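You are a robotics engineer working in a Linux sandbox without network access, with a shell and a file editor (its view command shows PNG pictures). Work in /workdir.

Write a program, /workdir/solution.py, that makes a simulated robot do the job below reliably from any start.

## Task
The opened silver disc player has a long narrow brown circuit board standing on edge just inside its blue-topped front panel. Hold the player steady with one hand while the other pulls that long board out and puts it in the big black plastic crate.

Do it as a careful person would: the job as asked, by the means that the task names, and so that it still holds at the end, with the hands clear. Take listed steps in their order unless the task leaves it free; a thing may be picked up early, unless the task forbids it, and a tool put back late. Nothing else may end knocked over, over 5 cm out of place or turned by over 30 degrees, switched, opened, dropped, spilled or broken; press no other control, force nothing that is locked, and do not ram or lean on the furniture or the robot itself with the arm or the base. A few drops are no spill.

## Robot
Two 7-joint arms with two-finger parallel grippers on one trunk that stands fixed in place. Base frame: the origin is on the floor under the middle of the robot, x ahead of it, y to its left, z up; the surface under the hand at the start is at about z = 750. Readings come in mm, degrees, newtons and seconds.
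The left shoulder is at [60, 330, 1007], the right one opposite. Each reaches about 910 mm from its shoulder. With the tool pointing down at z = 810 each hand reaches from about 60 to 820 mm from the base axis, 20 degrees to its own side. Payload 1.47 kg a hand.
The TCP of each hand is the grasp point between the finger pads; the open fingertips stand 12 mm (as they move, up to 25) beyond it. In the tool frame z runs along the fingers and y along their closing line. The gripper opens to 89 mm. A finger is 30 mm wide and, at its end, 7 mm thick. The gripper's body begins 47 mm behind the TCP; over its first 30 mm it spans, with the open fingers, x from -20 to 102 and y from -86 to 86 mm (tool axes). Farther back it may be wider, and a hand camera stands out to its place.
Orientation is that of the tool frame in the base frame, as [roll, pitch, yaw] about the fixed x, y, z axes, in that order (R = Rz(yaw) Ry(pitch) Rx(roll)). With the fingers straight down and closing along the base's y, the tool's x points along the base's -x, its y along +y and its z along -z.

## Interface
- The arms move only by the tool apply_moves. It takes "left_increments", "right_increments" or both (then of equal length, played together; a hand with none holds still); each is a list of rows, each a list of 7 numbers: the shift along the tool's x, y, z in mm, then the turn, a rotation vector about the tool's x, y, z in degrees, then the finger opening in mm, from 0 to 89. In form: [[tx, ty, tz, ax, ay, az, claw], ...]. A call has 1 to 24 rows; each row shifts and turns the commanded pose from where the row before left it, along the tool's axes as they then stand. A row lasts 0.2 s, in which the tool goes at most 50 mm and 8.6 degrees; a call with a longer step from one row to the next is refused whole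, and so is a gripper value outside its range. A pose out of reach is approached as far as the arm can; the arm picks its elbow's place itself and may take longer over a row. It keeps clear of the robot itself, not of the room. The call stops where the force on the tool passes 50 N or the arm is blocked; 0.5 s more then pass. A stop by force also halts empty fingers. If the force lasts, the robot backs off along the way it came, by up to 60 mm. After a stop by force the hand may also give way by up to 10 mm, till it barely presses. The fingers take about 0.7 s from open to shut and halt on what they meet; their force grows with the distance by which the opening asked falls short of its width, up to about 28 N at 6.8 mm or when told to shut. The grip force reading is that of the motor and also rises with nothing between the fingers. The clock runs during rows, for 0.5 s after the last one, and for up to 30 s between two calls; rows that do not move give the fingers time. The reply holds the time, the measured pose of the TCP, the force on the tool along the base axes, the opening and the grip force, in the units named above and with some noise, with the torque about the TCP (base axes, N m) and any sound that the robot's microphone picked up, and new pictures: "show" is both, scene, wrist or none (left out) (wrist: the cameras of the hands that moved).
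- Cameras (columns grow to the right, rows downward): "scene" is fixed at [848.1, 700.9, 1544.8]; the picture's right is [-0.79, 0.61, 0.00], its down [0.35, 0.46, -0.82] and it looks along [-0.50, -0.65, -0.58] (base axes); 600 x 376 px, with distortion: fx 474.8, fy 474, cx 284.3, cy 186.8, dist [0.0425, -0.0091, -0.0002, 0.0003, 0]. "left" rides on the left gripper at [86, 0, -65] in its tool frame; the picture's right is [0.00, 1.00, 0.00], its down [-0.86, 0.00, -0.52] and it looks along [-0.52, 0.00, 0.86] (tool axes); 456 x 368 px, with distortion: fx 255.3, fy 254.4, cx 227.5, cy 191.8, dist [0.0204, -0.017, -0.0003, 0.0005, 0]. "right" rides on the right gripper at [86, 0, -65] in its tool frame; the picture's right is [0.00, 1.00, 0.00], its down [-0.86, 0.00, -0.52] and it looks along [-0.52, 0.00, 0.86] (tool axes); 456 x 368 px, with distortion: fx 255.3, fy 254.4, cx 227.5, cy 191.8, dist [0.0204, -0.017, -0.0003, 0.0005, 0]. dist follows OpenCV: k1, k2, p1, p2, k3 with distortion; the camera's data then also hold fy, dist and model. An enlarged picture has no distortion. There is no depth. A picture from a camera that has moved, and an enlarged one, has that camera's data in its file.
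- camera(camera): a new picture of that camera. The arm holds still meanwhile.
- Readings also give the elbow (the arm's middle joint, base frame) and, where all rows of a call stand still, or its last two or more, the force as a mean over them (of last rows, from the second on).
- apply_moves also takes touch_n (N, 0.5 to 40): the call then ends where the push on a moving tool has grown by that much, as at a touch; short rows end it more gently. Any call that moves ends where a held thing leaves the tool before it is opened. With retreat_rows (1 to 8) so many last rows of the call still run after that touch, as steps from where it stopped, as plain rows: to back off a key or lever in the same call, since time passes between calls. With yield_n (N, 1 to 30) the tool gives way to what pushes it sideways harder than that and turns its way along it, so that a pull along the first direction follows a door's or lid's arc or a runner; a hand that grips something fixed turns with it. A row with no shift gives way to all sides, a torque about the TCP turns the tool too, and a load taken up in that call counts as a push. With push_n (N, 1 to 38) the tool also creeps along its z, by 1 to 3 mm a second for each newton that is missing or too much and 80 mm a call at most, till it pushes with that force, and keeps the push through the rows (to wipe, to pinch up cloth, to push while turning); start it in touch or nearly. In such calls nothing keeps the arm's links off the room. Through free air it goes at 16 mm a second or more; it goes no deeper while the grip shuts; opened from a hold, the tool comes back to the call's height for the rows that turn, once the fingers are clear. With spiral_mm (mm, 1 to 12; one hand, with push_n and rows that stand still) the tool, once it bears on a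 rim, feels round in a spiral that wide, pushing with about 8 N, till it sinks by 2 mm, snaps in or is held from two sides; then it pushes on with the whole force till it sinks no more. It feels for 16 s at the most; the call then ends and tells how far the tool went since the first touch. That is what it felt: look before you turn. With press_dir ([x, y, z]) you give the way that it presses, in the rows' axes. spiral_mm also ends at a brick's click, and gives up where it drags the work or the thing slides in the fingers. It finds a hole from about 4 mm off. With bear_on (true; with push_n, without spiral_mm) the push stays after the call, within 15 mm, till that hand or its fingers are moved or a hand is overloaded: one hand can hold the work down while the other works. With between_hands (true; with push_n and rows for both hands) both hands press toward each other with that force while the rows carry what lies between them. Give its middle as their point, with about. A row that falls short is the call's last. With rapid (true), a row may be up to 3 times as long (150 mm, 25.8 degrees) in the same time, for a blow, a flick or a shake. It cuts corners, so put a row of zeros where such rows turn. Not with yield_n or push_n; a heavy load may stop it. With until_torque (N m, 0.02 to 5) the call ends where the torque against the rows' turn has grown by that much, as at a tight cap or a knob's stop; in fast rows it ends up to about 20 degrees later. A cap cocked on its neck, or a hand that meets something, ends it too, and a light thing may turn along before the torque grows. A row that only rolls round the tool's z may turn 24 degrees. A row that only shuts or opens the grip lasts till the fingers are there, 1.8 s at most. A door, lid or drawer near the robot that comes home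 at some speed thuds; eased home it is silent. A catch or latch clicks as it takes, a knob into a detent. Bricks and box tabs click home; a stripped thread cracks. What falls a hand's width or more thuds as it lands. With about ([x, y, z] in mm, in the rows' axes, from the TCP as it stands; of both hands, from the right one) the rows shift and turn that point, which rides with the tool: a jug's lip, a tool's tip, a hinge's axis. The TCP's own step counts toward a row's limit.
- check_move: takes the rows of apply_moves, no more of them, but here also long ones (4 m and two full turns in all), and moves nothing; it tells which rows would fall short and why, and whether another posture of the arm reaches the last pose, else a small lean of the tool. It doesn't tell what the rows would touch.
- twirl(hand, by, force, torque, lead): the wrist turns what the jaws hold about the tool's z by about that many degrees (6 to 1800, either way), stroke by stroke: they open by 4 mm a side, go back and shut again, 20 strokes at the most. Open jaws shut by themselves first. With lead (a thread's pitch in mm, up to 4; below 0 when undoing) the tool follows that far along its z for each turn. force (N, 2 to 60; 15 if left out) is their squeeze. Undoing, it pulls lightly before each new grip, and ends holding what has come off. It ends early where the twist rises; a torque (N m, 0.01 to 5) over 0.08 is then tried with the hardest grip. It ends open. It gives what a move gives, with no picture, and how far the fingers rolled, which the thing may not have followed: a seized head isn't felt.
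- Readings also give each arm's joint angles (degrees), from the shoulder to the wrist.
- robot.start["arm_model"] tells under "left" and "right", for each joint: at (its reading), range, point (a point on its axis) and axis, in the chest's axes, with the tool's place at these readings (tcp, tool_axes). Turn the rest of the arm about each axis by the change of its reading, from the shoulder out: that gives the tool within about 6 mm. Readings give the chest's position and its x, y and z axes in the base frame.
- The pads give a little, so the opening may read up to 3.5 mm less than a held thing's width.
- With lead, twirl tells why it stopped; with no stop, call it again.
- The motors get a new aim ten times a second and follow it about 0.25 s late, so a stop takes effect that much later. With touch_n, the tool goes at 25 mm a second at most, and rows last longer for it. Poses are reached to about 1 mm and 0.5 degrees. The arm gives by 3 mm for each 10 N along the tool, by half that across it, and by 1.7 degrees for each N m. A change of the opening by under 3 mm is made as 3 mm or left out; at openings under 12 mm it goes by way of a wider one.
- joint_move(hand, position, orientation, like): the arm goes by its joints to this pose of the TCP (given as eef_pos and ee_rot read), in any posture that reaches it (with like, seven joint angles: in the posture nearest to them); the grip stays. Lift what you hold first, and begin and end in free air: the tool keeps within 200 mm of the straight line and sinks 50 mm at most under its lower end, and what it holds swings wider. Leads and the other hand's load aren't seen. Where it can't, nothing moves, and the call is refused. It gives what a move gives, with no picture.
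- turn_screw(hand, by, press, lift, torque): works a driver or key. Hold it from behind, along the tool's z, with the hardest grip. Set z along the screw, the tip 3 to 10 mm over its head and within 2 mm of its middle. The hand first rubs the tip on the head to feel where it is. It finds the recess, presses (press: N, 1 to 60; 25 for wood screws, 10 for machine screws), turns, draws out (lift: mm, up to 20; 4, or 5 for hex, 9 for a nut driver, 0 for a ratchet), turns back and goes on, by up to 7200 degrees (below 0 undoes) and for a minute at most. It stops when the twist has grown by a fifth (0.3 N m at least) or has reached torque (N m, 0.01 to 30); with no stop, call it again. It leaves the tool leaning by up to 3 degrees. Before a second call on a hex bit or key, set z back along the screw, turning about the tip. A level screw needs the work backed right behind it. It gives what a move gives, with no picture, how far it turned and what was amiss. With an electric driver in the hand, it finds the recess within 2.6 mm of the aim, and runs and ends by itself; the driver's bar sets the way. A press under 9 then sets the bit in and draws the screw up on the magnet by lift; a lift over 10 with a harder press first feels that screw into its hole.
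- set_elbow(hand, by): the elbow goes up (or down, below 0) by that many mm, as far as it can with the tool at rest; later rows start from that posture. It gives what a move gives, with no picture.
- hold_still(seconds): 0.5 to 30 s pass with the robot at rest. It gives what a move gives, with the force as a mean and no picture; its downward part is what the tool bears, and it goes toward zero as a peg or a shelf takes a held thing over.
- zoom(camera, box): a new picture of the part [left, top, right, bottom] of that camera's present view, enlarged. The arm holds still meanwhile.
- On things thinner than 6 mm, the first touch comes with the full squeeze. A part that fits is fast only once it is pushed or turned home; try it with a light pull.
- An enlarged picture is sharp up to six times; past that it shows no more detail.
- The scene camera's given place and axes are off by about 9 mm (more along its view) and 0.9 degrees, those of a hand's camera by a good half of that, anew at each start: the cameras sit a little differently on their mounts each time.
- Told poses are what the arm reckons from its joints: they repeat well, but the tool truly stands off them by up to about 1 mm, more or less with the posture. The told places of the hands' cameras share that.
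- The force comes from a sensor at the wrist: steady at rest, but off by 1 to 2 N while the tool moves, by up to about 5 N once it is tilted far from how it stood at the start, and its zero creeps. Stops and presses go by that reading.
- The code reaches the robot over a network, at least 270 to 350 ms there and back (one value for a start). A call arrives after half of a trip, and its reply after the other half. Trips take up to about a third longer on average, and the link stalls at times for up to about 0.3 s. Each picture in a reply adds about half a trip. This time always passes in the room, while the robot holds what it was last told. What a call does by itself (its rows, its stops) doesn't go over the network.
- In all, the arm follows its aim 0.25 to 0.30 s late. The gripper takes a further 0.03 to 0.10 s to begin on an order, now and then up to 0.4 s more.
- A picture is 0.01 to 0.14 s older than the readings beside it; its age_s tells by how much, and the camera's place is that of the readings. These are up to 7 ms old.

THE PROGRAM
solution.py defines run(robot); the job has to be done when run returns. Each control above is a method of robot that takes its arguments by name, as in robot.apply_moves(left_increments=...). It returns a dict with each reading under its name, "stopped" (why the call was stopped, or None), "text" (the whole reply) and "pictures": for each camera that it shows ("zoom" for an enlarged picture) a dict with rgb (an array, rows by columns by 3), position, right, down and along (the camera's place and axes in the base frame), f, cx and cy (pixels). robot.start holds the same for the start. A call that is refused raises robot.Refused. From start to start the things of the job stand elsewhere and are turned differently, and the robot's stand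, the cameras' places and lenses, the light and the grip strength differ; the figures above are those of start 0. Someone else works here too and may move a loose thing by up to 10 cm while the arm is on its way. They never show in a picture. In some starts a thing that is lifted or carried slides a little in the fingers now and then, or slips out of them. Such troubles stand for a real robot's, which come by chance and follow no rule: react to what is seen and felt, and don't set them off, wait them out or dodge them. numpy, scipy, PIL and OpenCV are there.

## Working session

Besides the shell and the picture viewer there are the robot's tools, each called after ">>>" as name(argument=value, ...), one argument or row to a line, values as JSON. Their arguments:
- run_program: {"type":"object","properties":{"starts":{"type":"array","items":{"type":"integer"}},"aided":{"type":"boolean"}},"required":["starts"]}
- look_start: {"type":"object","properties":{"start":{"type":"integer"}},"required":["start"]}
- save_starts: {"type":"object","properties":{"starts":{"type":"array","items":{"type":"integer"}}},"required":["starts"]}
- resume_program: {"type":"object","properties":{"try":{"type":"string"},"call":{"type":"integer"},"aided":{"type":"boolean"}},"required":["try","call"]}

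Start 0 reads:
time: 0.0
left_eef_pos: [321.3, 224.0, 1158.3]
left_ee_rot: [-180.0, 0.0, -179.9]
left_force: [0.0, 0.0, 0.0]
left_moment: [0.0, 0.0, 0.0]
left_gripper_width: 88.8
left_gripper_force: 0.0
left_joint angles: [78.7, -44.6, -30.2, 114.5, -21.5, 104.9, -129.5]
left_elbow: [52.2, 505.1, 1247.0]
right_eef_pos: [316.4, -49.2, 1238.9]
right_ee_rot: [180.0, 0.0, -179.9]
right_force: [0.0, 0.0, 0.0]
right_moment: [0.0, 0.0, 0.0]
right_gripper_width: 88.8
right_gripper_force: 0.1
right_joint angles: [42.1, -9.6, 4.6, 81.2, 0.8, 108.3, -133.2]
right_elbow: [60.1, -324.9, 1305.0]
chest position: [0.0, -0.1, 1006.8]
chest axes: [[1.0, 0.0004, 0.0], [-0.0004, 1.0, 0.0], [0.0, 0.0, 1.0]]
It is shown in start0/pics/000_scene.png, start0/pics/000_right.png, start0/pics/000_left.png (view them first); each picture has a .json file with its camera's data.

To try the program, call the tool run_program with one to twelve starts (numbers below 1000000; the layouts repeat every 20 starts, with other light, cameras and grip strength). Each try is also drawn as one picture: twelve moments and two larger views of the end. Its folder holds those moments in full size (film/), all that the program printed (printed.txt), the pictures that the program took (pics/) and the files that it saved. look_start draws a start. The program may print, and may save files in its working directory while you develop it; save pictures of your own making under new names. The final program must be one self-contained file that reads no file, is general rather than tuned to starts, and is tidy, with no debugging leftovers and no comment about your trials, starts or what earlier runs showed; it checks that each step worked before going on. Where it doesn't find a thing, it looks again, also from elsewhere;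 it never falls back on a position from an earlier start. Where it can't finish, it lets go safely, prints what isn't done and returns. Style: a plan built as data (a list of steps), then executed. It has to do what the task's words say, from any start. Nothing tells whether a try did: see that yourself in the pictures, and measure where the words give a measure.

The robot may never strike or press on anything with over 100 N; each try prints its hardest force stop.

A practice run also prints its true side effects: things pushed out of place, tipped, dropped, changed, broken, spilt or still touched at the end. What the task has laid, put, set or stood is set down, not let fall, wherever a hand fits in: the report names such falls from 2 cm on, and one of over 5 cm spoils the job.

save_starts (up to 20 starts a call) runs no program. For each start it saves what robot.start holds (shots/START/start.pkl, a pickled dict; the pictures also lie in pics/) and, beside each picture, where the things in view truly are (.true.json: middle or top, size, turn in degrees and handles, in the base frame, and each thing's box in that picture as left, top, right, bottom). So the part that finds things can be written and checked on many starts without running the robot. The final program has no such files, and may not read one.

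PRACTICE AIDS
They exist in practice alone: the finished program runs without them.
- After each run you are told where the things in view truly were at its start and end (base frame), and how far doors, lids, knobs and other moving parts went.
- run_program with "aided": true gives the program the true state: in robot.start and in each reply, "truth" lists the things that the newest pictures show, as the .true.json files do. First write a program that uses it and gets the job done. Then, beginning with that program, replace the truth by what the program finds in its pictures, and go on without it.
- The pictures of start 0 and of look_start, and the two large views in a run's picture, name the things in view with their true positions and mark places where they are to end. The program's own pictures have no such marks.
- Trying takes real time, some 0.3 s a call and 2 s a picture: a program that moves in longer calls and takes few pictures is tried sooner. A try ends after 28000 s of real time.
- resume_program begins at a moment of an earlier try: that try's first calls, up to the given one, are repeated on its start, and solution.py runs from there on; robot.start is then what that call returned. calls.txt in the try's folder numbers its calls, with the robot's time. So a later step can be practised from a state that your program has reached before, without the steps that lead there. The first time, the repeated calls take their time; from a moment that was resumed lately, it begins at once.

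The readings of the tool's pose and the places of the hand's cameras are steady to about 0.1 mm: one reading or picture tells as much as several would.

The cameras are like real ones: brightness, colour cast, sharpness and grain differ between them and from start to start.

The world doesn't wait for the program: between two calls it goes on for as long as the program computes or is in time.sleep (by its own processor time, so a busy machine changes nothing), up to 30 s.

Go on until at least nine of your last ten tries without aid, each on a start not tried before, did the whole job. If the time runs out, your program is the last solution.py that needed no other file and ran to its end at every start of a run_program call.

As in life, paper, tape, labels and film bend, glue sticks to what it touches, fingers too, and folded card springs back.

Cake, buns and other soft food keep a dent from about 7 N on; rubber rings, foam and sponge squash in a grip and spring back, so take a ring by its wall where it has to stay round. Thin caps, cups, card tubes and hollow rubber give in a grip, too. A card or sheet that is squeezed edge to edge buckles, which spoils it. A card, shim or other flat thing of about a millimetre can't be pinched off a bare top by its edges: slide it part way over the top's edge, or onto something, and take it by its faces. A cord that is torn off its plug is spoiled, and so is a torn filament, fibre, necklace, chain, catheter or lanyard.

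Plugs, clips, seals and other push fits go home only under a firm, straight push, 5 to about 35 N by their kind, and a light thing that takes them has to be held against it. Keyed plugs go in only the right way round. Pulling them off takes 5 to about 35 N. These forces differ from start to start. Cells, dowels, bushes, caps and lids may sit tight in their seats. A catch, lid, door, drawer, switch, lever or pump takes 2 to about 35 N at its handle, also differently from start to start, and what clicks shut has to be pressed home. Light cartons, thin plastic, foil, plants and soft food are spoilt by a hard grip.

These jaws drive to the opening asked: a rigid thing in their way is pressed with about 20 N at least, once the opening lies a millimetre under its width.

```bash
cd /workdir; ls -laR . | head -50; cat start0/pics/*.json
```

```text
.:
total 16
drwxr-xr-x  4 agent agent 4096 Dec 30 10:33 .
drwxr-xr-x 22 root  root  4096 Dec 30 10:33 ..
drwxr-xr-x  2 agent agent 4096 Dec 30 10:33 pics
drwxr-xr-x  3 agent agent 4096 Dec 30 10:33 start0

./pics:
total 8
drwxr-xr-x 2 agent agent 4096 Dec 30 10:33 .
drwxr-xr-x 4 agent agent 4096 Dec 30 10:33 ..

./start0:
total 12
drwxr-xr-x 3 agent agent 4096 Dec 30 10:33 .
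drwxr-xr-x 4 agent agent 4096 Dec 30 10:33 ..
drwxr-xr-x 2 agent agent 4096 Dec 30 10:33 pics

./start0/pics:
total 780
drwxr-xr-x 2 agent agent   4096 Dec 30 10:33 .
drwxr-xr-x 3 agent agent   4096 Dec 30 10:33 ..
-rw-r--r-- 1 agent agent    272 Jan  1  1970 000_left.json
-rw-r--r-- 1 agent agent 224454 Jan  1  1970 000_left.png
-rw-r--r-- 1 agent agent    270 Jan  1  1970 000_right.json
-rw-r--r-- 1 agent agent 253917 Jan  1  1970 000_right.png
-rw-r--r-- 1 agent agent    273 Jan  1  1970 000_scene.json
-rw-r--r-- 1 agent agent 297578 Jan  1  1970 000_scene.png
{"position": [235.7, 223.8, 1222.6], "right": [-0.0007, 1.0, -0.0002], "down": [0.8556, 0.0006, 0.5176], "along": [0.5176, 0.0002, -0.8556], "f": 255.3, "cx": 227.5, "cy": 191.8, "fy": 254.4, "dist": [0.0204, -0.017, -0.0003, 0.0005, 0], "model": "radial", "age_s": 0.037}{"position": [230.9, -49.2, 1303.5], "right": [-0.0007, 1.0, -0.0004], "down": [0.8557, 0.0009, 0.5175], "along": [0.5175, -0.0, -0.8557], "f": 255.3, "cx": 227.5, "cy": 191.8, "fy": 254.4, "dist": [0.0204, -0.017, -0.0003, 0.0005, 0], "model": "radial", "age_s": 0.046}{"position": [848.1, 700.9, 1544.8], "right": [-0.7933, 0.6088, 0.0], "down": [0.3507, 0.457, -0.8174], "along": [-0.4977, -0.6485, -0.576], "f": 474.8, "cx": 284.3, "cy": 186.8, "fy": 474.0, "dist": [0.0425, -0.0091, -0.0002, 0.0003, 0], "model": "radial", "age_s": 0.103}
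```

View /workdir/start0/pics/000_scene.png

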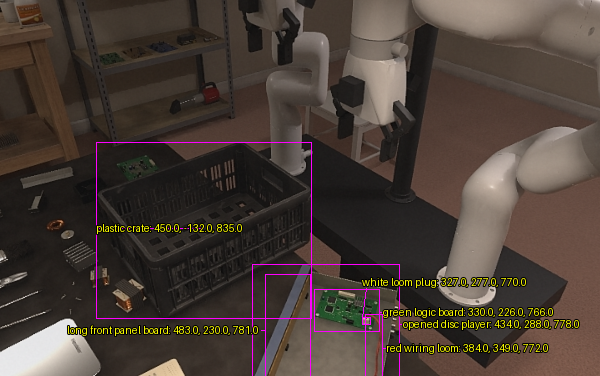

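View /workdir/start0/pics/000_right.png

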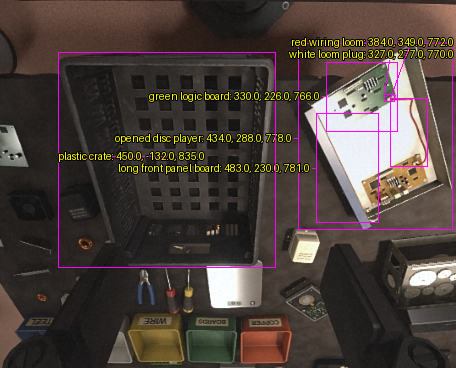

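View /workdir/start0/pics/000_left.png

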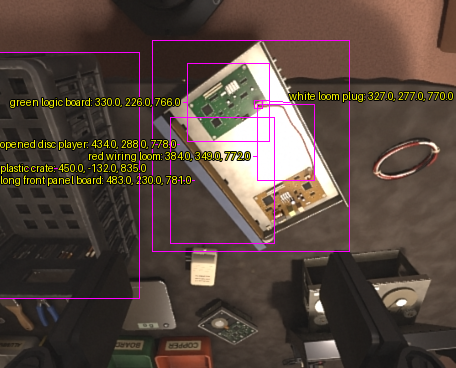

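>>> save_starts(
  starts=[0,1,2,3,4,5,6,7,8,9,10,11,12,13,14,15,16,17,18,19],
)

```text
shots/0: start.pkl, pics/000_scene.true.json, pics/000_right.true.json, pics/000_left.true.json
shots/1: start.pkl, pics/000_scene.true.json, pics/000_right.true.json, pics/000_left.true.json
shots/2: start.pkl, pics/000_scene.true.json, pics/000_right.true.json, pics/000_left.true.json
shots/3: start.pkl, pics/000_scene.true.json, pics/000_right.true.json, pics/000_left.true.json
shots/4: start.pkl, pics/000_scene.true.json, pics/000_right.true.json, pics/000_left.true.json
shots/5: start.pkl, pics/000_scene.true.json, pics/000_right.true.json, pics/000_left.true.json
shots/6: start.pkl, pics/000_scene.true.json, pics/000_right.true.json, pics/000_left.true.json
shots/7: start.pkl, pics/000_scene.true.json, pics/000_right.true.json, pics/000_left.true.json
shots/8: start.pkl, pics/000_scene.true.json, pics/000_right.true.json, pics/000_left.true.json
shots/9: start.pkl, pics/000_scene.true.json, pics/000_right.true.json, pics/000_left.true.json
shots/10: start.pkl, pics/000_scene.true.json, pics/000_right.true.json, pics/000_left.true.json
shots/11: start.pkl, pics/000_scene.true.json, pics/000_right.true.json, pics/000_left.true.json
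shots/12: start.pkl, pics/000_scene.true.json, pics/000_right.true.json, pics/000_left.true.json
shots/13: start.pkl, pics/000_scene.true.json, pics/000_right.true.json, pics/000_left.true.json
shots/14: start.pkl, pics/000_scene.true.json, pics/000_right.true.json, pics/000_left.true.json
shots/15: start.pkl, pics/000_scene.true.json, pics/000_right.true.json, pics/000_left.true.json
shots/16: start.pkl, pics/000_scene.true.json, pics/000_right.true.json, pics/000_left.true.json
shots/17: start.pkl, pics/000_scene.true.json, pics/000_right.true.json, pics/000_left.true.json
shots/18: start.pkl, pics/000_scene.true.json, pics/000_right.true.json, pics/000_left.true.json
shots/19: start.pkl, pics/000_scene.true.json, pics/000_right.true.json, pics/000_left.true.json
```

```bash
cd /workdir; ls shots/0 shots/0/pics; cat shots/0/pics/000_left.true.json; echo; python3 -c "
import pickle
d=pickle.load(open('shots/0/start.pkl','rb'))
for k,v in d.items():
    if k=='pictures':
        for c,p in v.items(): print(c,{kk:(vv if kk!='rgb' else vv.shape) for kk,vv in p.items()})
    else: print(k,v)
"; nproc; free -g; python3 -V; pip list 2>/dev/null
```

```text
shots/0:
pics
start.pkl

shots/0/pics:
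000_left.json
000_left.png
000_left.true.json
000_right.json
000_right.png
000_right.true.json
000_scene.json
000_scene.png
000_scene.true.json
{"time_s": 0.0, "things": [{"name": "opened disc player", "centre": [434.0, 288.0, 778.0], "size": [217.0, 350.0, 56.0], "yaw": 124.0, "tilt": 0, "foot_top_z": [750.0, 806.0], "box": [152, 40, 349, 251]}, {"name": "long front panel board", "centre": [483.0, 230.0, 781.0], "size": [25.0, 327.0, 56.0], "yaw": 124.0, "tilt": 0, "foot_top_z": [753.0, 810.0], "box": [170, 117, 274, 243]}, {"name": "plastic crate", "centre": [450.0, -132.0, 835.0], "size": [400.0, 300.0, 170.0], "yaw": -180.0, "tilt": 0, "foot_top_z": [750.0, 920.0], "handles": [[645.0, -132.0, 905.0], [255.0, -132.0, 905.0]], "box": [-10, 52, 139, 298]}, {"name": "white loom plug", "centre": [327.0, 277.0, 770.0], "size": [13.0, 7.0, 11.0], "yaw": 124.0, "tilt": 0, "foot_top_z": [764.0, 775.0], "box": [254, 100, 262, 108]}, {"name": "green logic board", "centre": [330.0, 226.0, 766.0], "size": [120.0, 80.0, 14.0], "yaw": 124.0, "tilt": 0, "foot_top_z": [759.0, 773.0], "box": [187, 63, 269, 141]}, {"name": "red wiring loom", "centre": [384.0, 349.0, 772.0], "corners": [[326.0, 309.0, 789.0], [328.0, 276.0, 780.0], [474.0, 388.0, 772.0], [463.0, 390.0, 784.0]], "top_z": 793.0, "box": [257, 104, 314, 180]}]}
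stopped None
text time: 0.0
left_eef_pos: [321.3, 224.0, 1158.3]
left_ee_rot: [-180.0, 0.0, -179.9]
left_force: [0.0, 0.0, 0.0]
left_moment: [0.0, 0.0, 0.0]
left_gripper_width: 88.8
left_gripper_force: 0.0
left_joint angles: [78.7, -44.6, -30.2, 114.5, -21.5, 104.9, -129.5]
left_elbow: [52.2, 505.1, 1247.0]
right_eef_pos: [316.4, -49.2, 1238.9]
right_ee_rot: [180.0, 0.0, -179.9]
right_force: [0.0, 0.0, 0.0]
right_moment: [0.0, 0.0, 0.0]
right_gripper_width: 88.8
right_gripper_force: 0.1
right_joint angles: [42.1, -9.6, 4.6, 81.2, 0.8, 108.3, -133.2]
right_elbow: [60.1, -324.9, 1305.0]
chest position: [0.0, -0.1, 1006.8]
chest axes: [[1.0, 0.0004, 0.0], [-0.0004, 1.0, 0.0], [0.0, 0.0, 1.0]]
time 0.0
left_eef_pos [321.3, 224.0, 1158.3]
left_ee_rot [-180.0, 0.0, -179.9]
left_force [0.0, 0.0, 0.0]
left_moment [0.0, 0.0, 0.0]
left_gripper_width 88.8
left_gripper_force 0.0
left_joint angles [78.7, -44.6, -30.2, 114.5, -21.5, 104.9, -129.5]
left_elbow [52.2, 505.1, 1247.0]
right_eef_pos [316.4, -49.2, 1238.9]
right_ee_rot [180.0, 0.0, -179.9]
right_force [0.0, 0.0, 0.0]
right_moment [0.0, 0.0, 0.0]
right_gripper_width 88.8
right_gripper_force 0.1
right_joint angles [42.1, -9.6, 4.6, 81.2, 0.8, 108.3, -133.2]
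right_elbow [60.1, -324.9, 1305.0]
chest position [0.0, -0.1, 1006.8]
chest axes [[1.0, 0.0004, 0.0], [-0.0004, 1.0, 0.0], [0.0, 0.0, 1.0]]
scene {'position': array([ 848.1,  700.9, 1544.8]), 'right': array([-0.7933,  0.6088,  0.    ]), 'down': array([ 0.3507,  0.457 , -0.8174]), 'along': array([-0.4977, -0.6485, -0.576 ]), 'f': 474.8, 'cx': 284.3, 'cy': 186.8, 'fy': 474.0, 'dist': array([ 0.0425, -0.0091, -0.0002,  0.0003,  0.    ]), 'model': 'radial', 'age_s': 0.103, 'rgb': (376, 600, 3)}
right {'position': array([ 230.9,  -49.2, 1303.5]), 'right': array([-7.e-04,  1.e+00, -4.e-04]), 'down': array([0.8557, 0.0009, 0.5175]), 'along': array([ 0.5175, -0.    , -0.8557]), 'f': 255.3, 'cx': 227.5, 'cy': 191.8, 'fy': 254.4, 'dist': array([ 0.0204, -0.017 , -0.0003,  0.0005,  0.    ]), 'model': 'radial', 'age_s': 0.046, 'rgb': (368, 456, 3)}
left {'position': array([ 235.7,  223.8, 1222.6]), 'right': array([-7.e-04,  1.e+00, -2.e-04]), 'down': array([8.556e-01, 6.000e-04, 5.176e-01]), 'along': array([ 5.176e-01,  2.000e-04, -8.556e-01]), 'f': 255.3, 'cx': 227.5, 'cy': 191.8, 'fy': 254.4, 'dist': array([ 0.0204, -0.017 , -0.0003,  0.0005,  0.    ]), 'model': 'radial', 'age_s': 0.037, 'rgb': (368, 456, 3)}
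arm_model {'left': {'at': [78.73, -44.61, -30.24, 114.5, -21.46, 104.9, -129.54], 'range': [[-175.0, 175.0], [-116.0, 118.0], [-175.0, 175.0], [-3.0, 181.0], [-175.0, 175.0], [-95.0, 178.0], [-175.0, 175.0]], 'point': [[60.0, 330.0, 0.0], [60.0, 330.0, 0.0], [19.8, 531.8, 208.6], [52.0, 505.3, 240.4], [273.0, 282.5, 398.1], [273.0, 282.5, 398.1], [321.4, 224.0, 301.1]], 'axis': [[0.0, 0.0, -1.0], [0.9807, 0.1954, 0.0], [0.1372, -0.6888, -0.7119], [0.7772, 0.5204, -0.3537], [-0.6157, 0.7449, -0.2569], [0.7708, 0.6371, -0.0001], [0.0002, -0.0002, 1.0]], 'slides': [False, False, False, False, False, False, False], 'tcp': [321.3, 224.0, 151.3], 'tool_axes': [[-1.0, -0.0006, 0.0002], [-0.0006, 1.0, 0.0002], [-0.0002, 0.0002, -1.0]]}, 'right': {'at': [42.08, -9.56, 4.56, 81.24, 0.8, 108.3, -133.21], 'range': [[-175.0, 175.0], [-116.0, 118.0], [-175.0, 175.0], [-3.0, 181.0], [-175.0, 175.0], [-95.0, 178.0], [-175.0, 175.0]], 'point': [[60.0, -330.0, 0.0], [60.0, -330.0, 0.0], [23.9, -362.6, 288.9], [59.4, -324.9, 297.6], [264.5, -104.8, 478.7], [264.5, -104.8, 478.7], [316.5, -49.3, 381.7]], 'axis': [[0.0, 0.0, 1.0], [-0.6701, 0.7423, 0.0], [-0.1233, -0.1113, 0.9861], [-0.7262, 0.6874, -0.0132], [0.6497, 0.6924, 0.3138], [-0.7293, 0.6842, 0.0001], [-0.0002, 0.0, -1.0]], 'slides': [False, False, False, False, False, False, False], 'tcp': [316.4, -49.3, 231.9], 'tool_axes': [[-1.0, -0.0007, 0.0002], [-0.0007, 1.0, 0.0], [-0.0002, 0.0, -1.0]]}}
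2
               total        used        free      shared  buff/cache   available
Mem:               3           0           3           0           0           3
Swap:              0           0           0
Python 3.13.15
```

```bash
cd /workdir; python3 -c "
import json,pickle
for s in range(20):
    seen={}
    for c in ['scene','left','right']:
        t=json.load(open(f'shots/{s}/pics/000_{c}.true.json'))
        if s==0 and c=='scene': print(type(t))
        for o in (t if isinstance(t,list) else t.get('things',t)):
            seen.setdefault(o['name'],o)
    d=pickle.load(open(f'shots/{s}/start.pkl','rb'))
    print(s,d['left_eef_pos'],d['left_ee_rot'],d['right_eef_pos'],d['right_ee_rot'],d['chest position'])
    for n,o in seen.items(): print('   ',{k:v for k,v in o.items() if k!='box'})
" | head -150
```

```text
<class 'dict'>
0 [321.3, 224.0, 1158.3] [-180.0, 0.0, -179.9] [316.4, -49.2, 1238.9] [180.0, 0.0, -179.9] [0.0, -0.1, 1006.8]
    {'name': 'opened disc player', 'centre': [434.0, 288.0, 778.0], 'size': [217.0, 350.0, 56.0], 'yaw': 124.0, 'tilt': 0, 'foot_top_z': [750.0, 806.0]}
    {'name': 'long front panel board', 'centre': [483.0, 230.0, 781.0], 'size': [25.0, 327.0, 56.0], 'yaw': 124.0, 'tilt': 0, 'foot_top_z': [753.0, 810.0]}
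    {'name': 'plastic crate', 'centre': [450.0, -132.0, 835.0], 'size': [400.0, 300.0, 170.0], 'yaw': -180.0, 'tilt': 0, 'foot_top_z': [750.0, 920.0], 'handles': [[645.0, -132.0, 905.0], [255.0, -132.0, 905.0]]}
    {'name': 'white loom plug', 'centre': [327.0, 277.0, 770.0], 'size': [13.0, 7.0, 11.0], 'yaw': 124.0, 'tilt': 0, 'foot_top_z': [764.0, 775.0]}
    {'name': 'green logic board', 'centre': [330.0, 226.0, 766.0], 'size': [120.0, 80.0, 14.0], 'yaw': 124.0, 'tilt': 0, 'foot_top_z': [759.0, 773.0]}
    {'name': 'red wiring loom', 'centre': [384.0, 349.0, 772.0], 'corners': [[326.0, 309.0, 789.0], [328.0, 276.0, 780.0], [474.0, 388.0, 772.0], [463.0, 390.0, 784.0]], 'top_z': 793.0}
1 [343.8, 187.6, 1215.5] [180.0, 0.0, 180.0] [370.1, -127.9, 1135.0] [180.0, 0.0, 180.0] [-0.2, 0.0, 1007.1]
    {'name': 'opened disc player', 'centre': [384.0, 188.0, 778.0], 'size': [217.0, 350.0, 56.0], 'yaw': 124.0, 'tilt': 0, 'foot_top_z': [750.0, 806.0]}
    {'name': 'long front panel board', 'centre': [433.0, 130.0, 781.0], 'size': [25.0, 327.0, 56.0], 'yaw': 124.0, 'tilt': 0, 'foot_top_z': [753.0, 810.0]}
    {'name': 'plastic crate', 'centre': [400.0, -233.0, 835.0], 'size': [400.0, 300.0, 170.0], 'yaw': 180.0, 'tilt': 0, 'foot_top_z': [750.0, 920.0], 'handles': [[595.0, -233.0, 905.0], [205.0, -233.0, 905.0]]}
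    {'name': 'medium transformer', 'centre': [630.0, -180.0, 774.0], 'size': [57.0, 50.0, 48.0], 'yaw': 105.0, 'tilt': 0, 'foot_top_z': [750.0, 798.0]}
    {'name': 'red wiring loom', 'centre': [334.0, 249.0, 772.0], 'corners': [[276.0, 209.0, 789.0], [278.0, 176.0, 780.0], [424.0, 288.0, 772.0], [413.0, 290.0, 784.0]], 'top_z': 793.0}
2 [335.0, 203.2, 1231.9] [180.0, 0.0, -179.9] [376.3, -107.4, 1169.5] [-180.0, 0.0, -179.9] [-0.0, -0.1, 1007.0]
    {'name': 'opened disc player', 'centre': [384.0, 238.0, 778.0], 'size': [217.0, 350.0, 56.0], 'yaw': 124.0, 'tilt': 0, 'foot_top_z': [750.0, 806.0]}
    {'name': 'long front panel board', 'centre': [433.0, 180.0, 781.0], 'size': [25.0, 327.0, 56.0], 'yaw': 124.0, 'tilt': 0, 'foot_top_z': [753.0, 810.0]}
    {'name': 'plastic crate', 'centre': [400.0, -182.0, 835.0], 'size': [400.0, 300.0, 170.0], 'yaw': -180.0, 'tilt': 0, 'foot_top_z': [750.0, 920.0], 'handles': [[595.0, -182.0, 905.0], [205.0, -182.0, 905.0]]}
3 [344.2, 186.2, 1227.5] [-180.0, 0.0, -180.0] [358.5, -157.2, 1141.0] [-180.0, 0.0, -179.9] [-0.2, 0.0, 1006.8]
    {'name': 'opened disc player', 'centre': [384.0, 188.0, 778.0], 'size': [217.0, 350.0, 56.0], 'yaw': 124.0, 'tilt': 0, 'foot_top_z': [750.0, 806.0]}
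    {'name': 'long front panel board', 'centre': [433.0, 130.0, 781.0], 'size': [25.0, 327.0, 56.0], 'yaw': 124.0, 'tilt': 0, 'foot_top_z': [753.0, 810.0]}
    {'name': 'plastic crate', 'centre': [400.0, -232.0, 835.0], 'size': [400.0, 300.0, 170.0], 'yaw': -180.0, 'tilt': 0, 'foot_top_z': [750.0, 920.0], 'handles': [[595.0, -232.0, 905.0], [205.0, -232.0, 905.0]]}
4 [342.7, 189.7, 1169.3] [179.9, 0.0, -180.0] [367.7, -135.4, 1175.3] [-180.0, 0.0, 179.9] [0.1, -0.0, 1006.9]
    {'name': 'opened disc player', 'centre': [384.0, 238.0, 778.0], 'size': [217.0, 350.0, 56.0], 'yaw': 124.0, 'tilt': 0, 'foot_top_z': [750.0, 806.0]}
    {'name': 'long front panel board', 'centre': [433.0, 180.0, 781.0], 'size': [25.0, 327.0, 56.0], 'yaw': 124.0, 'tilt': 0, 'foot_top_z': [753.0, 810.0]}
    {'name': 'plastic crate', 'centre': [400.0, -183.0, 835.0], 'size': [400.0, 300.0, 170.0], 'yaw': 180.0, 'tilt': 0, 'foot_top_z': [750.0, 920.0], 'handles': [[595.0, -183.0, 905.0], [205.0, -183.0, 905.0]]}
    {'name': 'white loom plug', 'centre': [278.0, 227.0, 770.0], 'size': [13.0, 7.0, 11.0], 'yaw': 124.0, 'tilt': 0, 'foot_top_z': [764.0, 775.0]}
    {'name': 'red wiring loom', 'centre': [334.0, 299.0, 772.0], 'corners': [[276.0, 259.0, 789.0], [278.0, 226.0, 780.0], [424.0, 338.0, 772.0], [413.0, 340.0, 784.0]], 'top_z': 793.0}
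    {'name': 'green logic board', 'centre': [281.0, 176.0, 766.0], 'size': [120.0, 80.0, 14.0], 'yaw': 124.0, 'tilt': 0, 'foot_top_z': [759.0, 773.0]}
    {'name': 'power supply board', 'centre': [474.0, 310.0, 772.0], 'size': [135.0, 85.0, 26.0], 'yaw': 124.0, 'tilt': 0, 'foot_top_z': [759.0, 785.0]}
5 [365.0, 143.3, 1145.8] [180.0, 0.0, -179.9] [376.7, -106.0, 1196.4] [180.0, 0.0, 180.0] [-0.0, -0.1, 1006.9]
    {'name': 'opened disc player', 'centre': [384.0, 188.0, 778.0], 'size': [217.0, 350.0, 56.0], 'yaw': 124.0, 'tilt': 0, 'foot_top_z': [750.0, 806.0]}
    {'name': 'long front panel board', 'centre': [433.0, 130.0, 781.0], 'size': [25.0, 327.0, 56.0], 'yaw': 124.0, 'tilt': 0, 'foot_top_z': [753.0, 810.0]}
    {'name': 'plastic crate', 'centre': [400.0, -233.0, 835.0], 'size': [400.0, 300.0, 170.0], 'yaw': 180.0, 'tilt': 0, 'foot_top_z': [750.0, 920.0], 'handles': [[595.0, -233.0, 905.0], [205.0, -233.0, 905.0]]}
    {'name': 'white loom plug', 'centre': [278.0, 177.0, 770.0], 'size': [13.0, 7.0, 11.0], 'yaw': 124.0, 'tilt': 0, 'foot_top_z': [764.0, 775.0]}
    {'name': 'red wiring loom', 'centre': [334.0, 249.0, 772.0], 'corners': [[276.0, 209.0, 789.0], [278.0, 176.0, 780.0], [424.0, 288.0, 772.0], [413.0, 290.0, 784.0]], 'top_z': 793.0}
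    {'name': 'green logic board', 'centre': [281.0, 126.0, 766.0], 'size': [120.0, 80.0, 14.0], 'yaw': 124.0, 'tilt': 0, 'foot_top_z': [759.0, 773.0]}
    {'name': 'power supply board', 'centre': [474.0, 260.0, 772.0], 'size': [135.0, 85.0, 26.0], 'yaw': 124.0, 'tilt': 0, 'foot_top_z': [759.0, 785.0]}
6 [340.4, 194.1, 1224.2] [180.0, 0.0, -179.9] [373.9, -116.6, 1145.0] [180.0, 0.0, 180.0] [0.1, -0.1, 1007.1]
    {'name': 'opened disc player', 'centre': [384.0, 238.0, 778.0], 'size': [217.0, 350.0, 56.0], 'yaw': 124.0, 'tilt': 0, 'foot_top_z': [750.0, 806.0]}
    {'name': 'long front panel board', 'centre': [433.0, 180.0, 781.0], 'size': [25.0, 327.0, 56.0], 'yaw': 124.0, 'tilt': 0, 'foot_top_z': [753.0, 810.0]}
    {'name': 'plastic crate', 'centre': [400.0, -183.0, 835.0], 'size': [400.0, 300.0, 170.0], 'yaw': 180.0, 'tilt': 0, 'foot_top_z': [750.0, 920.0], 'handles': [[595.0, -183.0, 905.0], [205.0, -183.0, 905.0]]}
7 [341.2, 192.8, 1194.3] [180.0, -0.1, -179.8] [350.7, -174.2, 1240.7] [-180.0, 0.0, 180.0] [0.1, 0.0, 1006.9]
    {'name': 'opened disc player', 'centre': [384.0, 188.0, 778.0], 'size': [217.0, 350.0, 56.0], 'yaw': 124.0, 'tilt': 0, 'foot_top_z': [750.0, 806.0]}
    {'name': 'long front panel board', 'centre': [433.0, 130.0, 781.0], 'size': [25.0, 327.0, 56.0], 'yaw': 124.0, 'tilt': 0, 'foot_top_z': [753.0, 810.0]}
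    {'name': 'plastic crate', 'centre': [400.0, -232.0, 835.0], 'size': [400.0, 300.0, 170.0], 'yaw': -180.0, 'tilt': 0, 'foot_top_z': [750.0, 920.0], 'handles': [[595.0, -232.0, 905.0], [205.0, -232.0, 905.0]]}
    {'name': 'red wiring loom', 'centre': [334.0, 249.0, 772.0], 'corners': [[276.0, 209.0, 789.0], [278.0, 176.0, 780.0], [424.0, 288.0, 772.0], [413.0, 290.0, 784.0]], 'top_z': 793.0}
    {'name': 'white loom plug', 'centre': [277.0, 177.0, 770.0], 'size': [13.0, 7.0, 11.0], 'yaw': 124.0, 'tilt': 0, 'foot_top_z': [764.0, 775.0]}
    {'name': 'green logic board', 'centre': [281.0, 126.0, 766.0], 'size': [120.0, 80.0, 14.0], 'yaw': 124.0, 'tilt': 0, 'foot_top_z': [759.0, 773.0]}
8 [381.6, 262.1, 1176.4] [-180.0, 0.0, 180.0] [384.7, -73.9, 1177.9] [180.0, 0.0, 180.0] [0.1, -0.1, 1007.0]
    {'name': 'opened disc player', 'centre': [384.0, 238.0, 778.0], 'size': [217.0, 350.0, 56.0], 'yaw': 124.0, 'tilt': 0, 'foot_top_z': [750.0, 806.0]}
    {'name': 'long front panel board', 'centre': [433.0, 180.0, 781.0], 'size': [25.0, 327.0, 56.0], 'yaw': 124.0, 'tilt': 0, 'foot_top_z': [753.0, 810.0]}
    {'name': 'plastic crate', 'centre': [400.0, -182.0, 835.0], 'size': [400.0, 300.0, 170.0], 'yaw': -180.0, 'tilt': 0, 'foot_top_z': [750.0, 920.0], 'handles': [[595.0, -182.0, 905.0], [205.0, -182.0, 905.0]]}
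    {'name': 'red wiring loom', 'centre': [334.0, 299.0, 772.0], 'corners': [[276.0, 259.0, 789.0], [278.0, 226.0, 780.0], [424.0, 338.0, 772.0], [413.0, 340.0, 784.0]], 'top_z': 793.0}
    {'name': 'white loom plug', 'centre': [277.0, 227.0, 770.0], 'size': [13.0, 7.0, 11.0], 'yaw': 124.0, 'tilt': 0, 'foot_top_z': [764.0, 775.0]}
    {'name': 'power supply board', 'centre': [474.0, 310.0, 772.0], 'size': [135.0, 85.0, 26.0], 'yaw': 124.0, 'tilt': 0, 'foot_top_z': [759.0, 785.0]}
    {'name': 'green logic board', 'centre': [281.0, 176.0, 766.0], 'size': [120.0, 80.0, 14.0], 'yaw': 124.0, 'tilt': 0, 'foot_top_z': [759.0, 773.0]}
9 [344.9, 185.5, 1231.0] [-179.9, 0.0, -180.0] [371.1, -124.2, 1209.6] [-180.0, 0.0, -180.0] [0.0, -0.0, 1006.8]
    {'name': 'opened disc player', 'centre': [384.0, 188.0, 778.0], 'size': [217.0, 350.0, 56.0], 'yaw': 124.0, 'tilt': 0, 'foot_top_z': [750.0, 806.0]}
    {'name': 'long front panel board', 'centre': [433.0, 130.0, 781.0], 'size': [25.0, 327.0, 56.0], 'yaw': 124.0, 'tilt': 0, 'foot_top_z': [753.0, 810.0]}
    {'name': 'plastic crate', 'centre': [400.0, -233.0, 835.0], 'size': [400.0, 300.0, 170.0], 'yaw': 180.0, 'tilt': 0, 'foot_top_z': [750.0, 920.0], 'handles': [[595.0, -233.0, 905.0], [205.0, -233.0, 905.0]]}
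10 [313.4, 233.8, 1188.7] [180.0, -0.1, -180.0] [369.9, -128.1, 1218.0] [180.0, 0.0, -179.9] [-0.0, -0.0, 1007.1]
    {'name': 'opened disc player', 'centre': [384.0, 238.0, 778.0], 'size': [217.0, 350.0, 56.0], 'yaw': 124.0, 'tilt': 0, 'foot_top_z': [750.0, 806.0]}
    {'name': 'long front panel board', 'centre': [433.0, 180.0, 781.0], 'size': [25.0, 327.0, 56.0], 'yaw': 124.0, 'tilt': 0, 'foot_top_z': [753.0, 810.0]}
    {'name': 'plastic crate', 'centre': [400.0, -182.0, 835.0], 'size': [400.0, 300.0, 170.0], 'yaw': -180.0, 'tilt': 0, 'foot_top_z': [750.0, 920.0], 'handles': [[595.0, -182.0, 905.0], [205.0, -182.0, 905.0]]}
    {'name': 'white loom plug', 'centre': [277.0, 227.0, 770.0], 'size': [13.0, 7.0, 11.0], 'yaw': 124.0, 'tilt': 0, 'foot_top_z': [764.0, 775.0]}
    {'name': 'red wiring loom', 'centre': [334.0, 299.0, 772.0], 'corners': [[276.0, 259.0, 789.0], [278.0, 226.0, 780.0], [424.0, 338.0, 772.0], [413.0, 340.0, 784.0]], 'top_z': 793.0}
    {'name': 'green logic board', 'centre': [281.0, 176.0, 766.0], 'size': [120.0, 80.0, 14.0], 'yaw': 124.0, 'tilt': 0, 'foot_top_z': [759.0, 773.0]}
11 [349.6, 176.7, 1205.6] [180.0, 0.0, -179.9] [363.1, -146.2, 1206.2] [-180.0, 0.0, -180.0] [-0.1, -0.1, 1007.0]
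    {'name': 'opened disc player', 'centre': [384.0, 188.0, 778.0], 'size': [217.0, 350.0, 56.0], 'yaw': 124.0, 'tilt': 0, 'foot_top_z': [750.0, 806.0]}
    {'name': 'long front panel board', 'centre': [433.0, 130.0, 781.0], 'size': [25.0, 327.0, 56.0], 'yaw': 124.0, 'tilt': 0, 'foot_top_z': [753.0, 810.0]}
    {'name': 'plastic crate', 'centre': [400.0, -232.0, 835.0], 'size': [400.0, 300.0, 170.0], 'yaw': -180.0, 'tilt': 0, 'foot_top_z': [750.0, 920.0], 'handles': [[595.0, -232.0, 905.0], [205.0, -232.0, 905.0]]}
    {'name': 'red wiring loom', 'centre': [334.0, 249.0, 772.0], 'corners': [[276.0, 209.0, 789.0], [278.0, 176.0, 780.0], [424.0, 288.0, 772.0], [413.0, 290.0, 784.0]], 'top_z': 793.0}
    {'name': 'white loom plug', 'centre': [277.0, 177.0, 770.0], 'size': [13.0, 7.0, 11.0], 'yaw': 124.0, 'tilt': 0, 'foot_top_z': [764.0, 775.0]}
12 [351.0, 173.8, 1168.0] [180.0, 0.0, 180.0] [382.4, -83.2, 1228.4] [-179.9, 0.0, -179.9] [0.1, -0.1, 1007.0]
    {'name': 'opened disc player', 'centre': [384.0, 238.0, 778.0], 'size': [217.0, 350.0, 56.0], 'yaw': 124.0, 'tilt': 0, 'foot_top_z': [750.0, 806.0]}
    {'name': 'long front panel board', 'centre': [433.0, 180.0, 781.0], 'size': [25.0, 327.0, 56.0], 'yaw': 124.0, 'tilt': 0, 'foot_top_z': [753.0, 810.0]}
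    {'name': 'plastic crate', 'centre': [400.0, -182.0, 835.0], 'size': [400.0, 300.0, 170.0], 'yaw': -180.0, 'tilt': 0, 'foot_top_z': [750.0, 920.0], 'handles': [[595.0, -182.0, 905.0], [205.0, -182.0, 905.0]]}
    {'name': 'white loom plug', 'centre': [277.0, 227.0, 770.0], 'size': [13.0, 7.0, 11.0], 'yaw': 124.0, 'tilt': 0, 'foot_top_z': [764.0, 775.0]}
    {'name': 'green logic board', 'centre': [281.0, 176.0, 766.0], 'size': [120.0, 80.0, 14.0], 'yaw': 124.0, 'tilt': 0, 'foot_top_z': [759.0, 773.0]}
    {'name': 'red wiring loom', 'centre': [334.0, 299.0, 772.0], 'corners': [[276.0, 259.0, 789.0], [278.0, 226.0, 780.0], [424.0, 338.0, 772.0], [413.0, 340.0, 784.0]], 'top_z': 793.0}
    {'name': 'power supply board', 'centre': [474.0, 310.0, 772.0], 'size': [135.0, 85.0, 26.0], 'yaw': 124.0, 'tilt': 0, 'foot_top_z': [759.0, 785.0]}
13 [355.7, 163.4, 1178.7] [180.0, 0.0, 180.0] [357.8, -158.9, 1230.8] [-180.0, 0.0, 180.0] [-0.0, 0.2, 1007.0]
    {'name': 'opened disc player', 'centre': [384.0, 188.0, 778.0], 'size': [217.0, 350.0, 56.0], 'yaw': 124.0, 'tilt': 0, 'foot_top_z': [750.0, 806.0]}
    {'name': 'long front panel board', 'centre': [433.0, 130.0, 781.0], 'size': [25.0, 327.0, 56.0], 'yaw': 124.0, 'tilt': 0, 'foot_top_z': [753.0, 810.0]}
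    {'name': 'plastic crate', 'centre': [400.0, -233.0, 835.0], 'size': [400.0, 300.0, 170.0], 'yaw': 180.0, 'tilt': 0, 'foot_top_z': [750.0, 920.0], 'handles': [[595.0, -233.0, 905.0], [205.0, -233.0, 905.0]]}
    {'name': 'red wiring loom', 'centre': [334.0, 249.0, 772.0], 'corners': [[276.0, 209.0, 789.0], [278.0, 176.0, 780.0], [424.0, 288.0, 772.0], [413.0, 290.0, 784.0]], 'top_z': 793.0}
    {'name': 'white loom plug', 'centre': [278.0, 177.0, 770.0], 'size': [13.0, 7.0, 11.0], 'yaw': 124.0, 'tilt': 0, 'foot_top_z': [764.0, 775.0]}
    {'name': 'green logic board', 'centre': [281.0, 126.0, 766.0], 'size': [120.0, 80.0, 14.0], 'yaw': 124.0, 'tilt': 0, 'foot_top_z': [759.0, 773.0]}
    {'name': 'power supply board', 'centre': [474.0, 260.0, 772.0], 'size': [135.0, 85.0, 26.0], 'yaw': 124.0, 'tilt': 0, 'foot_top_z': [759.0, 785.0]}
14 [344.2, 185.7, 1138.9] [-180.0, 0.0, 179.9] [374.6, -115.1, 1218.9] [-180.0, 0.0, -180.0] [0.0, -0.2, 1006.9]
    {'name': 'opened disc player', 'centre': [384.0, 238.0, 778.0], 'size': [217.0, 350.0, 56.0], 'yaw': 124.0, 'tilt': 0, 'foot_top_z': [750.0, 806.0]}
    {'name': 'long front panel board', 'centre': [433.0, 180.0, 781.0], 'size': [25.0, 327.0, 56.0], 'yaw': 124.0, 'tilt': 0, 'foot_top_z': [753.0, 810.0]}
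    {'name': 'plastic crate', 'centre': [400.0, -183.0, 835.0], 'size': [400.0, 300.0, 170.0], 'yaw': 180.0, 'tilt': 0, 'foot_top_z': [750.0, 920.0], 'handles': [[595.0, -183.0, 905.0], [205.0, -183.0, 905.0]]}
    {'name': 'white loom plug', 'centre': [278.0, 227.0, 770.0], 'size': [13.0, 7.0, 11.0], 'yaw': 124.0, 'tilt': 0, 'foot_top_z': [764.0, 775.0]}
    {'name': 'green logic board', 'centre': [281.0, 176.0, 766.0], 'size': [120.0, 80.0, 14.0], 'yaw': 124.0, 'tilt': 0, 'foot_top_z': [759.0, 773.0]}
    {'name': 'red wiring loom', 'centre': [334.0, 299.0, 772.0], 'corners': [[276.0, 259.0, 789.0], [278.0, 226.0, 780.0], [424.0, 338.0, 772.0], [413.0, 340.0, 784.0]], 'top_z': 793.0}
    {'name': 'power supply board', 'centre': [474.0, 310.0, 772.0], 'size': [135.0, 85.0, 26.0], 'yaw': 124.0, 'tilt': 0, 'foot_top_z': [759.0, 785.0]}
15 [318.9, 227.3, 1177.0] [180.0, 0.0, -180.0] [380.8, -90.1, 1146.9] [-179.9, 0.0, 180.0] [0.1, -0.0, 1007.0]
    {'name': 'opened disc player', 'centre': [384.0, 238.0, 778.0], 'size': [217.0, 350.0, 56.0], 'yaw': 124.0, 'tilt': 0, 'foot_top_z': [750.0, 806.0]}
    {'name': 'long front panel board', 'centre': [433.0, 180.0, 781.0], 'size': [25.0, 327.0, 56.0], 'yaw': 124.0, 'tilt': 0, 'foot_top_z': [753.0, 810.0]}
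    {'name': 'plastic crate', 'centre': [400.0, -183.0, 835.0], 'size': [400.0, 300.0, 170.0], 'yaw': 180.0, 'tilt': 0, 'foot_top_z': [750.0, 920.0], 'handles': [[595.0, -183.0, 905.0], [205.0, -183.0, 905.0]]}
    {'name': 'white loom plug', 'centre': [278.0, 227.0, 770.0], 'size': [13.0, 7.0, 11.0], 'yaw': 124.0, 'tilt': 0, 'foot_top_z': [764.0, 775.0]}
    {'name': 'red wiring loom', 'centre': [334.0, 299.0, 772.0], 'corners': [[276.0, 259.0, 789.0], [278.0, 226.0, 780.0], [424.0, 338.0, 772.0], [413.0, 340.0, 784.0]], 'top_z': 793.0}
    {'name': 'green logic board', 'centre': [281.0, 176.0, 766.0], 'size': [120.0, 80.0, 14.0], 'yaw': 124.0, 'tilt': 0, 'foot_top_z': [759.0, 773.0]}
16 [317.0, 230.4, 1171.0] [180.0, 0.0, -179.9] [371.7, -125.1, 1193.2] [-180.0, 0.0, 180.0] [-0.0, -0.0, 1007.0]
    {'name': 'opened disc player', 'centre': [384.0, 238.0, 778.0], 'size': [217.0, 350.0, 56.0], 'yaw': 124.0, 'tilt': 0, 'foot_top_z': [750.0, 806.0]}
    {'name': 'long front panel board', 'centre': [433.0, 180.0, 781.0], 'size': [25.0, 327.0, 56.0], 'yaw': 124.0, 'tilt': 0, 'foot_top_z': [753.0, 810.0]}
    {'name': 'plastic crate', 'centre': [400.0, -182.0, 835.0], 'size': [400.0, 300.0, 170.0], 'yaw': -180.0, 'tilt': 0, 'foot_top_z': [750.0, 920.0], 'handles': [[595.0, -182.0, 905.0], [205.0, -182.0, 905.0]]}
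    {'name': 'white loom plug', 'centre': [277.0, 227.0, 770.0], 'size': [13.0, 7.0, 11.0], 'yaw': 124.0, 'tilt': 0, 'foot_top_z': [764.0, 775.0]}
    {'name': 'red wiring loom', 'centre': [334.0, 299.0, 772.0], 'corners': [[276.0, 259.0, 789.0], [278.0, 226.0, 780.0], [424.0, 338.0, 772.0], [413.0, 340.0, 784.0]], 'top_z': 793.0}
    {'name': 'green logic board', 'centre': [281.0, 176.0, 766.0], 'size': [120.0, 80.0, 14.0], 'yaw': 124.0, 'tilt': 0, 'foot_top_z': [759.0, 773.0]}
    {'name': 'power supply board', 'centre': [474.0, 310.0, 772.0], 'size': [135.0, 85.0, 26.0], 'yaw': 124.0, 'tilt': 0, 'foot_top_z': [759.0, 785.0]}
17 [328.0, 213.7, 1170.3] [-180.0, 0.0, 180.0] [382.9, -83.3, 1165.5] [180.0, 0.1, -179.9] [-0.1, 0.1, 1007.0]
    {'name': 'opened disc player', 'centre': [384.0, 238.0, 778.0], 'size': [217.0, 350.0, 56.0], 'yaw': 124.0, 'tilt': 0, 'foot_top_z': [750.0, 806.0]}
    {'name': 'long front panel board', 'centre': [433.0, 180.0, 781.0], 'size': [25.0, 327.0, 56.0], 'yaw': 124.0, 'tilt': 0, 'foot_top_z': [753.0, 810.0]}
    {'name': 'plastic crate', 'centre': [400.0, -182.0, 835.0], 'size': [400.0, 300.0, 170.0], 'yaw': -180.0, 'tilt': 0, 'foot_top_z': [750.0, 920.0], 'handles': [[595.0, -182.0, 905.0], [205.0, -182.0, 905.0]]}
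    {'name': 'white loom plug', 'centre': [277.0, 227.0, 770.0], 'size': [13.0, 7.0, 11.0], 'yaw': 124.0, 'tilt': 0, 'foot_top_z': [764.0, 775.0]}
    {'name': 'red wiring loom', 'centre': [334.0, 299.0, 772.0], 'corners': [[276.0, 259.0, 789.0], [278.0, 226.0, 780.0], [424.0, 338.0, 772.0], [413.0, 340.0, 784.0]], 'top_z': 793.0}
    {'name': 'green logic board', 'centre': [281.0, 176.0, 766.0], 'size': [120.0, 80.0, 14.0], 'yaw': 124.0, 'tilt': 0, 'foot_top_z': [759.0, 773.0]}
    {'name': 'power supply board', 'centre': [474.0, 310.0, 772.0], 'size': [135.0, 85.0, 26.0], 'yaw': 124.0, 'tilt': 0, 'foot_top_z': [759.0, 785.0]}
18 [350.5, 174.8, 1179.4] [-180.0, 0.0, -180.0] [374.9, -112.4, 1226.3] [-180.0, 0.0, 180.0] [-0.0, -0.1, 1007.1]
    {'name': 'opened disc player', 'centre': [384.0, 238.0, 778.0], 'size': [217.0, 350.0, 56.0], 'yaw': 124.0, 'tilt': 0, 'foot_top_z': [750.0, 806.0]}
    {'name': 'long front panel board', 'centre': [433.0, 180.0, 781.0], 'size': [25.0, 327.0, 56.0], 'yaw': 124.0, 'tilt': 0, 'foot_top_z': [753.0, 810.0]}
    {'name': 'plastic crate', 'centre': [400.0, -183.0, 835.0], 'size': [400.0, 300.0, 170.0], 'yaw': 180.0, 'tilt': 0, 'foot_top_z': [750.0, 920.0], 'handles': [[595.0, -183.0, 905.0], [205.0, -183.0, 905.0]]}
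    {'name': 'white loom plug', 'centre': [278.0, 227.0, 770.0], 'size': [13.0, 7.0, 11.0], 'yaw': 124.0, 'tilt': 0, 'foot_top_z': [764.0, 775.0]}
    {'name': 'green logic board', 'centre': [281.0, 176.0, 766.0], 'size': [120.0, 80.0, 14.0], 'yaw': 124.0, 'tilt': 0, 'foot_top_z': [759.0, 773.0]}
    {'name': 'red wiring loom', 'centre': [334.0, 299.0, 772.0], 'corners': [[276.0, 259.0, 789.0], [278.0, 226.0, 780.0], [424.0, 338.0, 772.0], [413.0, 340.0, 784.0]], 'top_z': 793.0}
19 [328.7, 213.2, 1175.5] [180.0, 0.0, 180.0] [377.4, -104.1, 1205.0] [180.0, 0.0, 180.0] [-0.0, -0.1, 1007.1]
    {'name': 'opened disc player', 'centre': [384.0, 238.0, 778.0], 'size': [217.0, 350.0, 56.0], 'yaw': 124.0, 'tilt': 0, 'foot_top_z': [750.0, 806.0]}
    {'name': 'long front panel board', 'centre': [433.0, 180.0, 781.0], 'size': [25.0, 327.0, 56.0], 'yaw': 124.0, 'tilt': 0, 'foot_top_z': [753.0, 810.0]}
    {'name': 'plastic crate', 'centre': [400.0, -183.0, 835.0], 'size': [400.0, 300.0, 170.0], 'yaw': 180.0, 'tilt': 0, 'foot_top_z': [750.0, 920.0], 'handles': [[595.0, -183.0, 905.0], [205.0, -183.0, 905.0]]}
    {'name': 'white loom plug', 'centre': [278.0, 227.0, 770.0], 'size': [13.0, 7.0, 11.0], 'yaw': 124.0, 'tilt': 0, 'foot_top_z': [764.0, 775.0]}
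    {'name': 'red wiring loom', 'centre': [334.0, 299.0, 772.0], 'corners': [[276.0, 259.0, 789.0], [278.0, 226.0, 780.0], [424.0, 338.0, 772.0], [413.0, 340.0, 784.0]], 'top_z': 793.0}
    {'name': 'green logic board', 'centre': [281.0, 176.0, 766.0], 'size': [120.0, 80.0, 14.0], 'yaw': 124.0, 'tilt': 0, 'foot_top_z': [759.0, 773.0]}
    {'name': 'power supply board', 'centre': [474.0, 310.0, 772.0], 'size': [135.0, 85.0, 26.0], 'yaw': 124.0, 'tilt': 0, 'foot_top_z': [759.0, 785.0]}
```

```bash
cd /workdir; mkdir -p dev; cat > dev/montage.py <<'E'
import sys
from PIL import Image, ImageDraw
def montage(paths,out,cols=4,scale=1.0,labels=None):
    ims=[Image.open(p).convert('RGB') if isinstance(p,str) else Image.fromarray(p) for p in paths]
    ims=[i.resize((int(i.width*scale),int(i.height*scale)),Image.LANCZOS) for i in ims]
    w=max(i.width for i in ims);h=max(i.height for i in ims)
    rows=(len(ims)+cols-1)//cols
    M=Image.new('RGB',(w*cols,h*rows))
    for k,i in enumerate(ims):
        ImageDraw.Draw(i).text((3,3),str(labels[k] if labels else k),fill=(255,255,0))
        M.paste(i,((k%cols)*w,(k//cols)*h))
    M.save(out)
E
python3 -c "
import sys; sys.path.insert(0,'dev')
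from montage import montage
montage([f'shots/{s}/pics/000_left.png' for s in range(12)],'dev/m_left.png',4)
montage([f'shots/{s}/pics/000_right.png' for s in range(12)],'dev/m_right.png',4)
montage([f'shots/{s}/pics/000_scene.png' for s in range(9)],'dev/m_scene.png',3)
"
```

```text
(no output)
```

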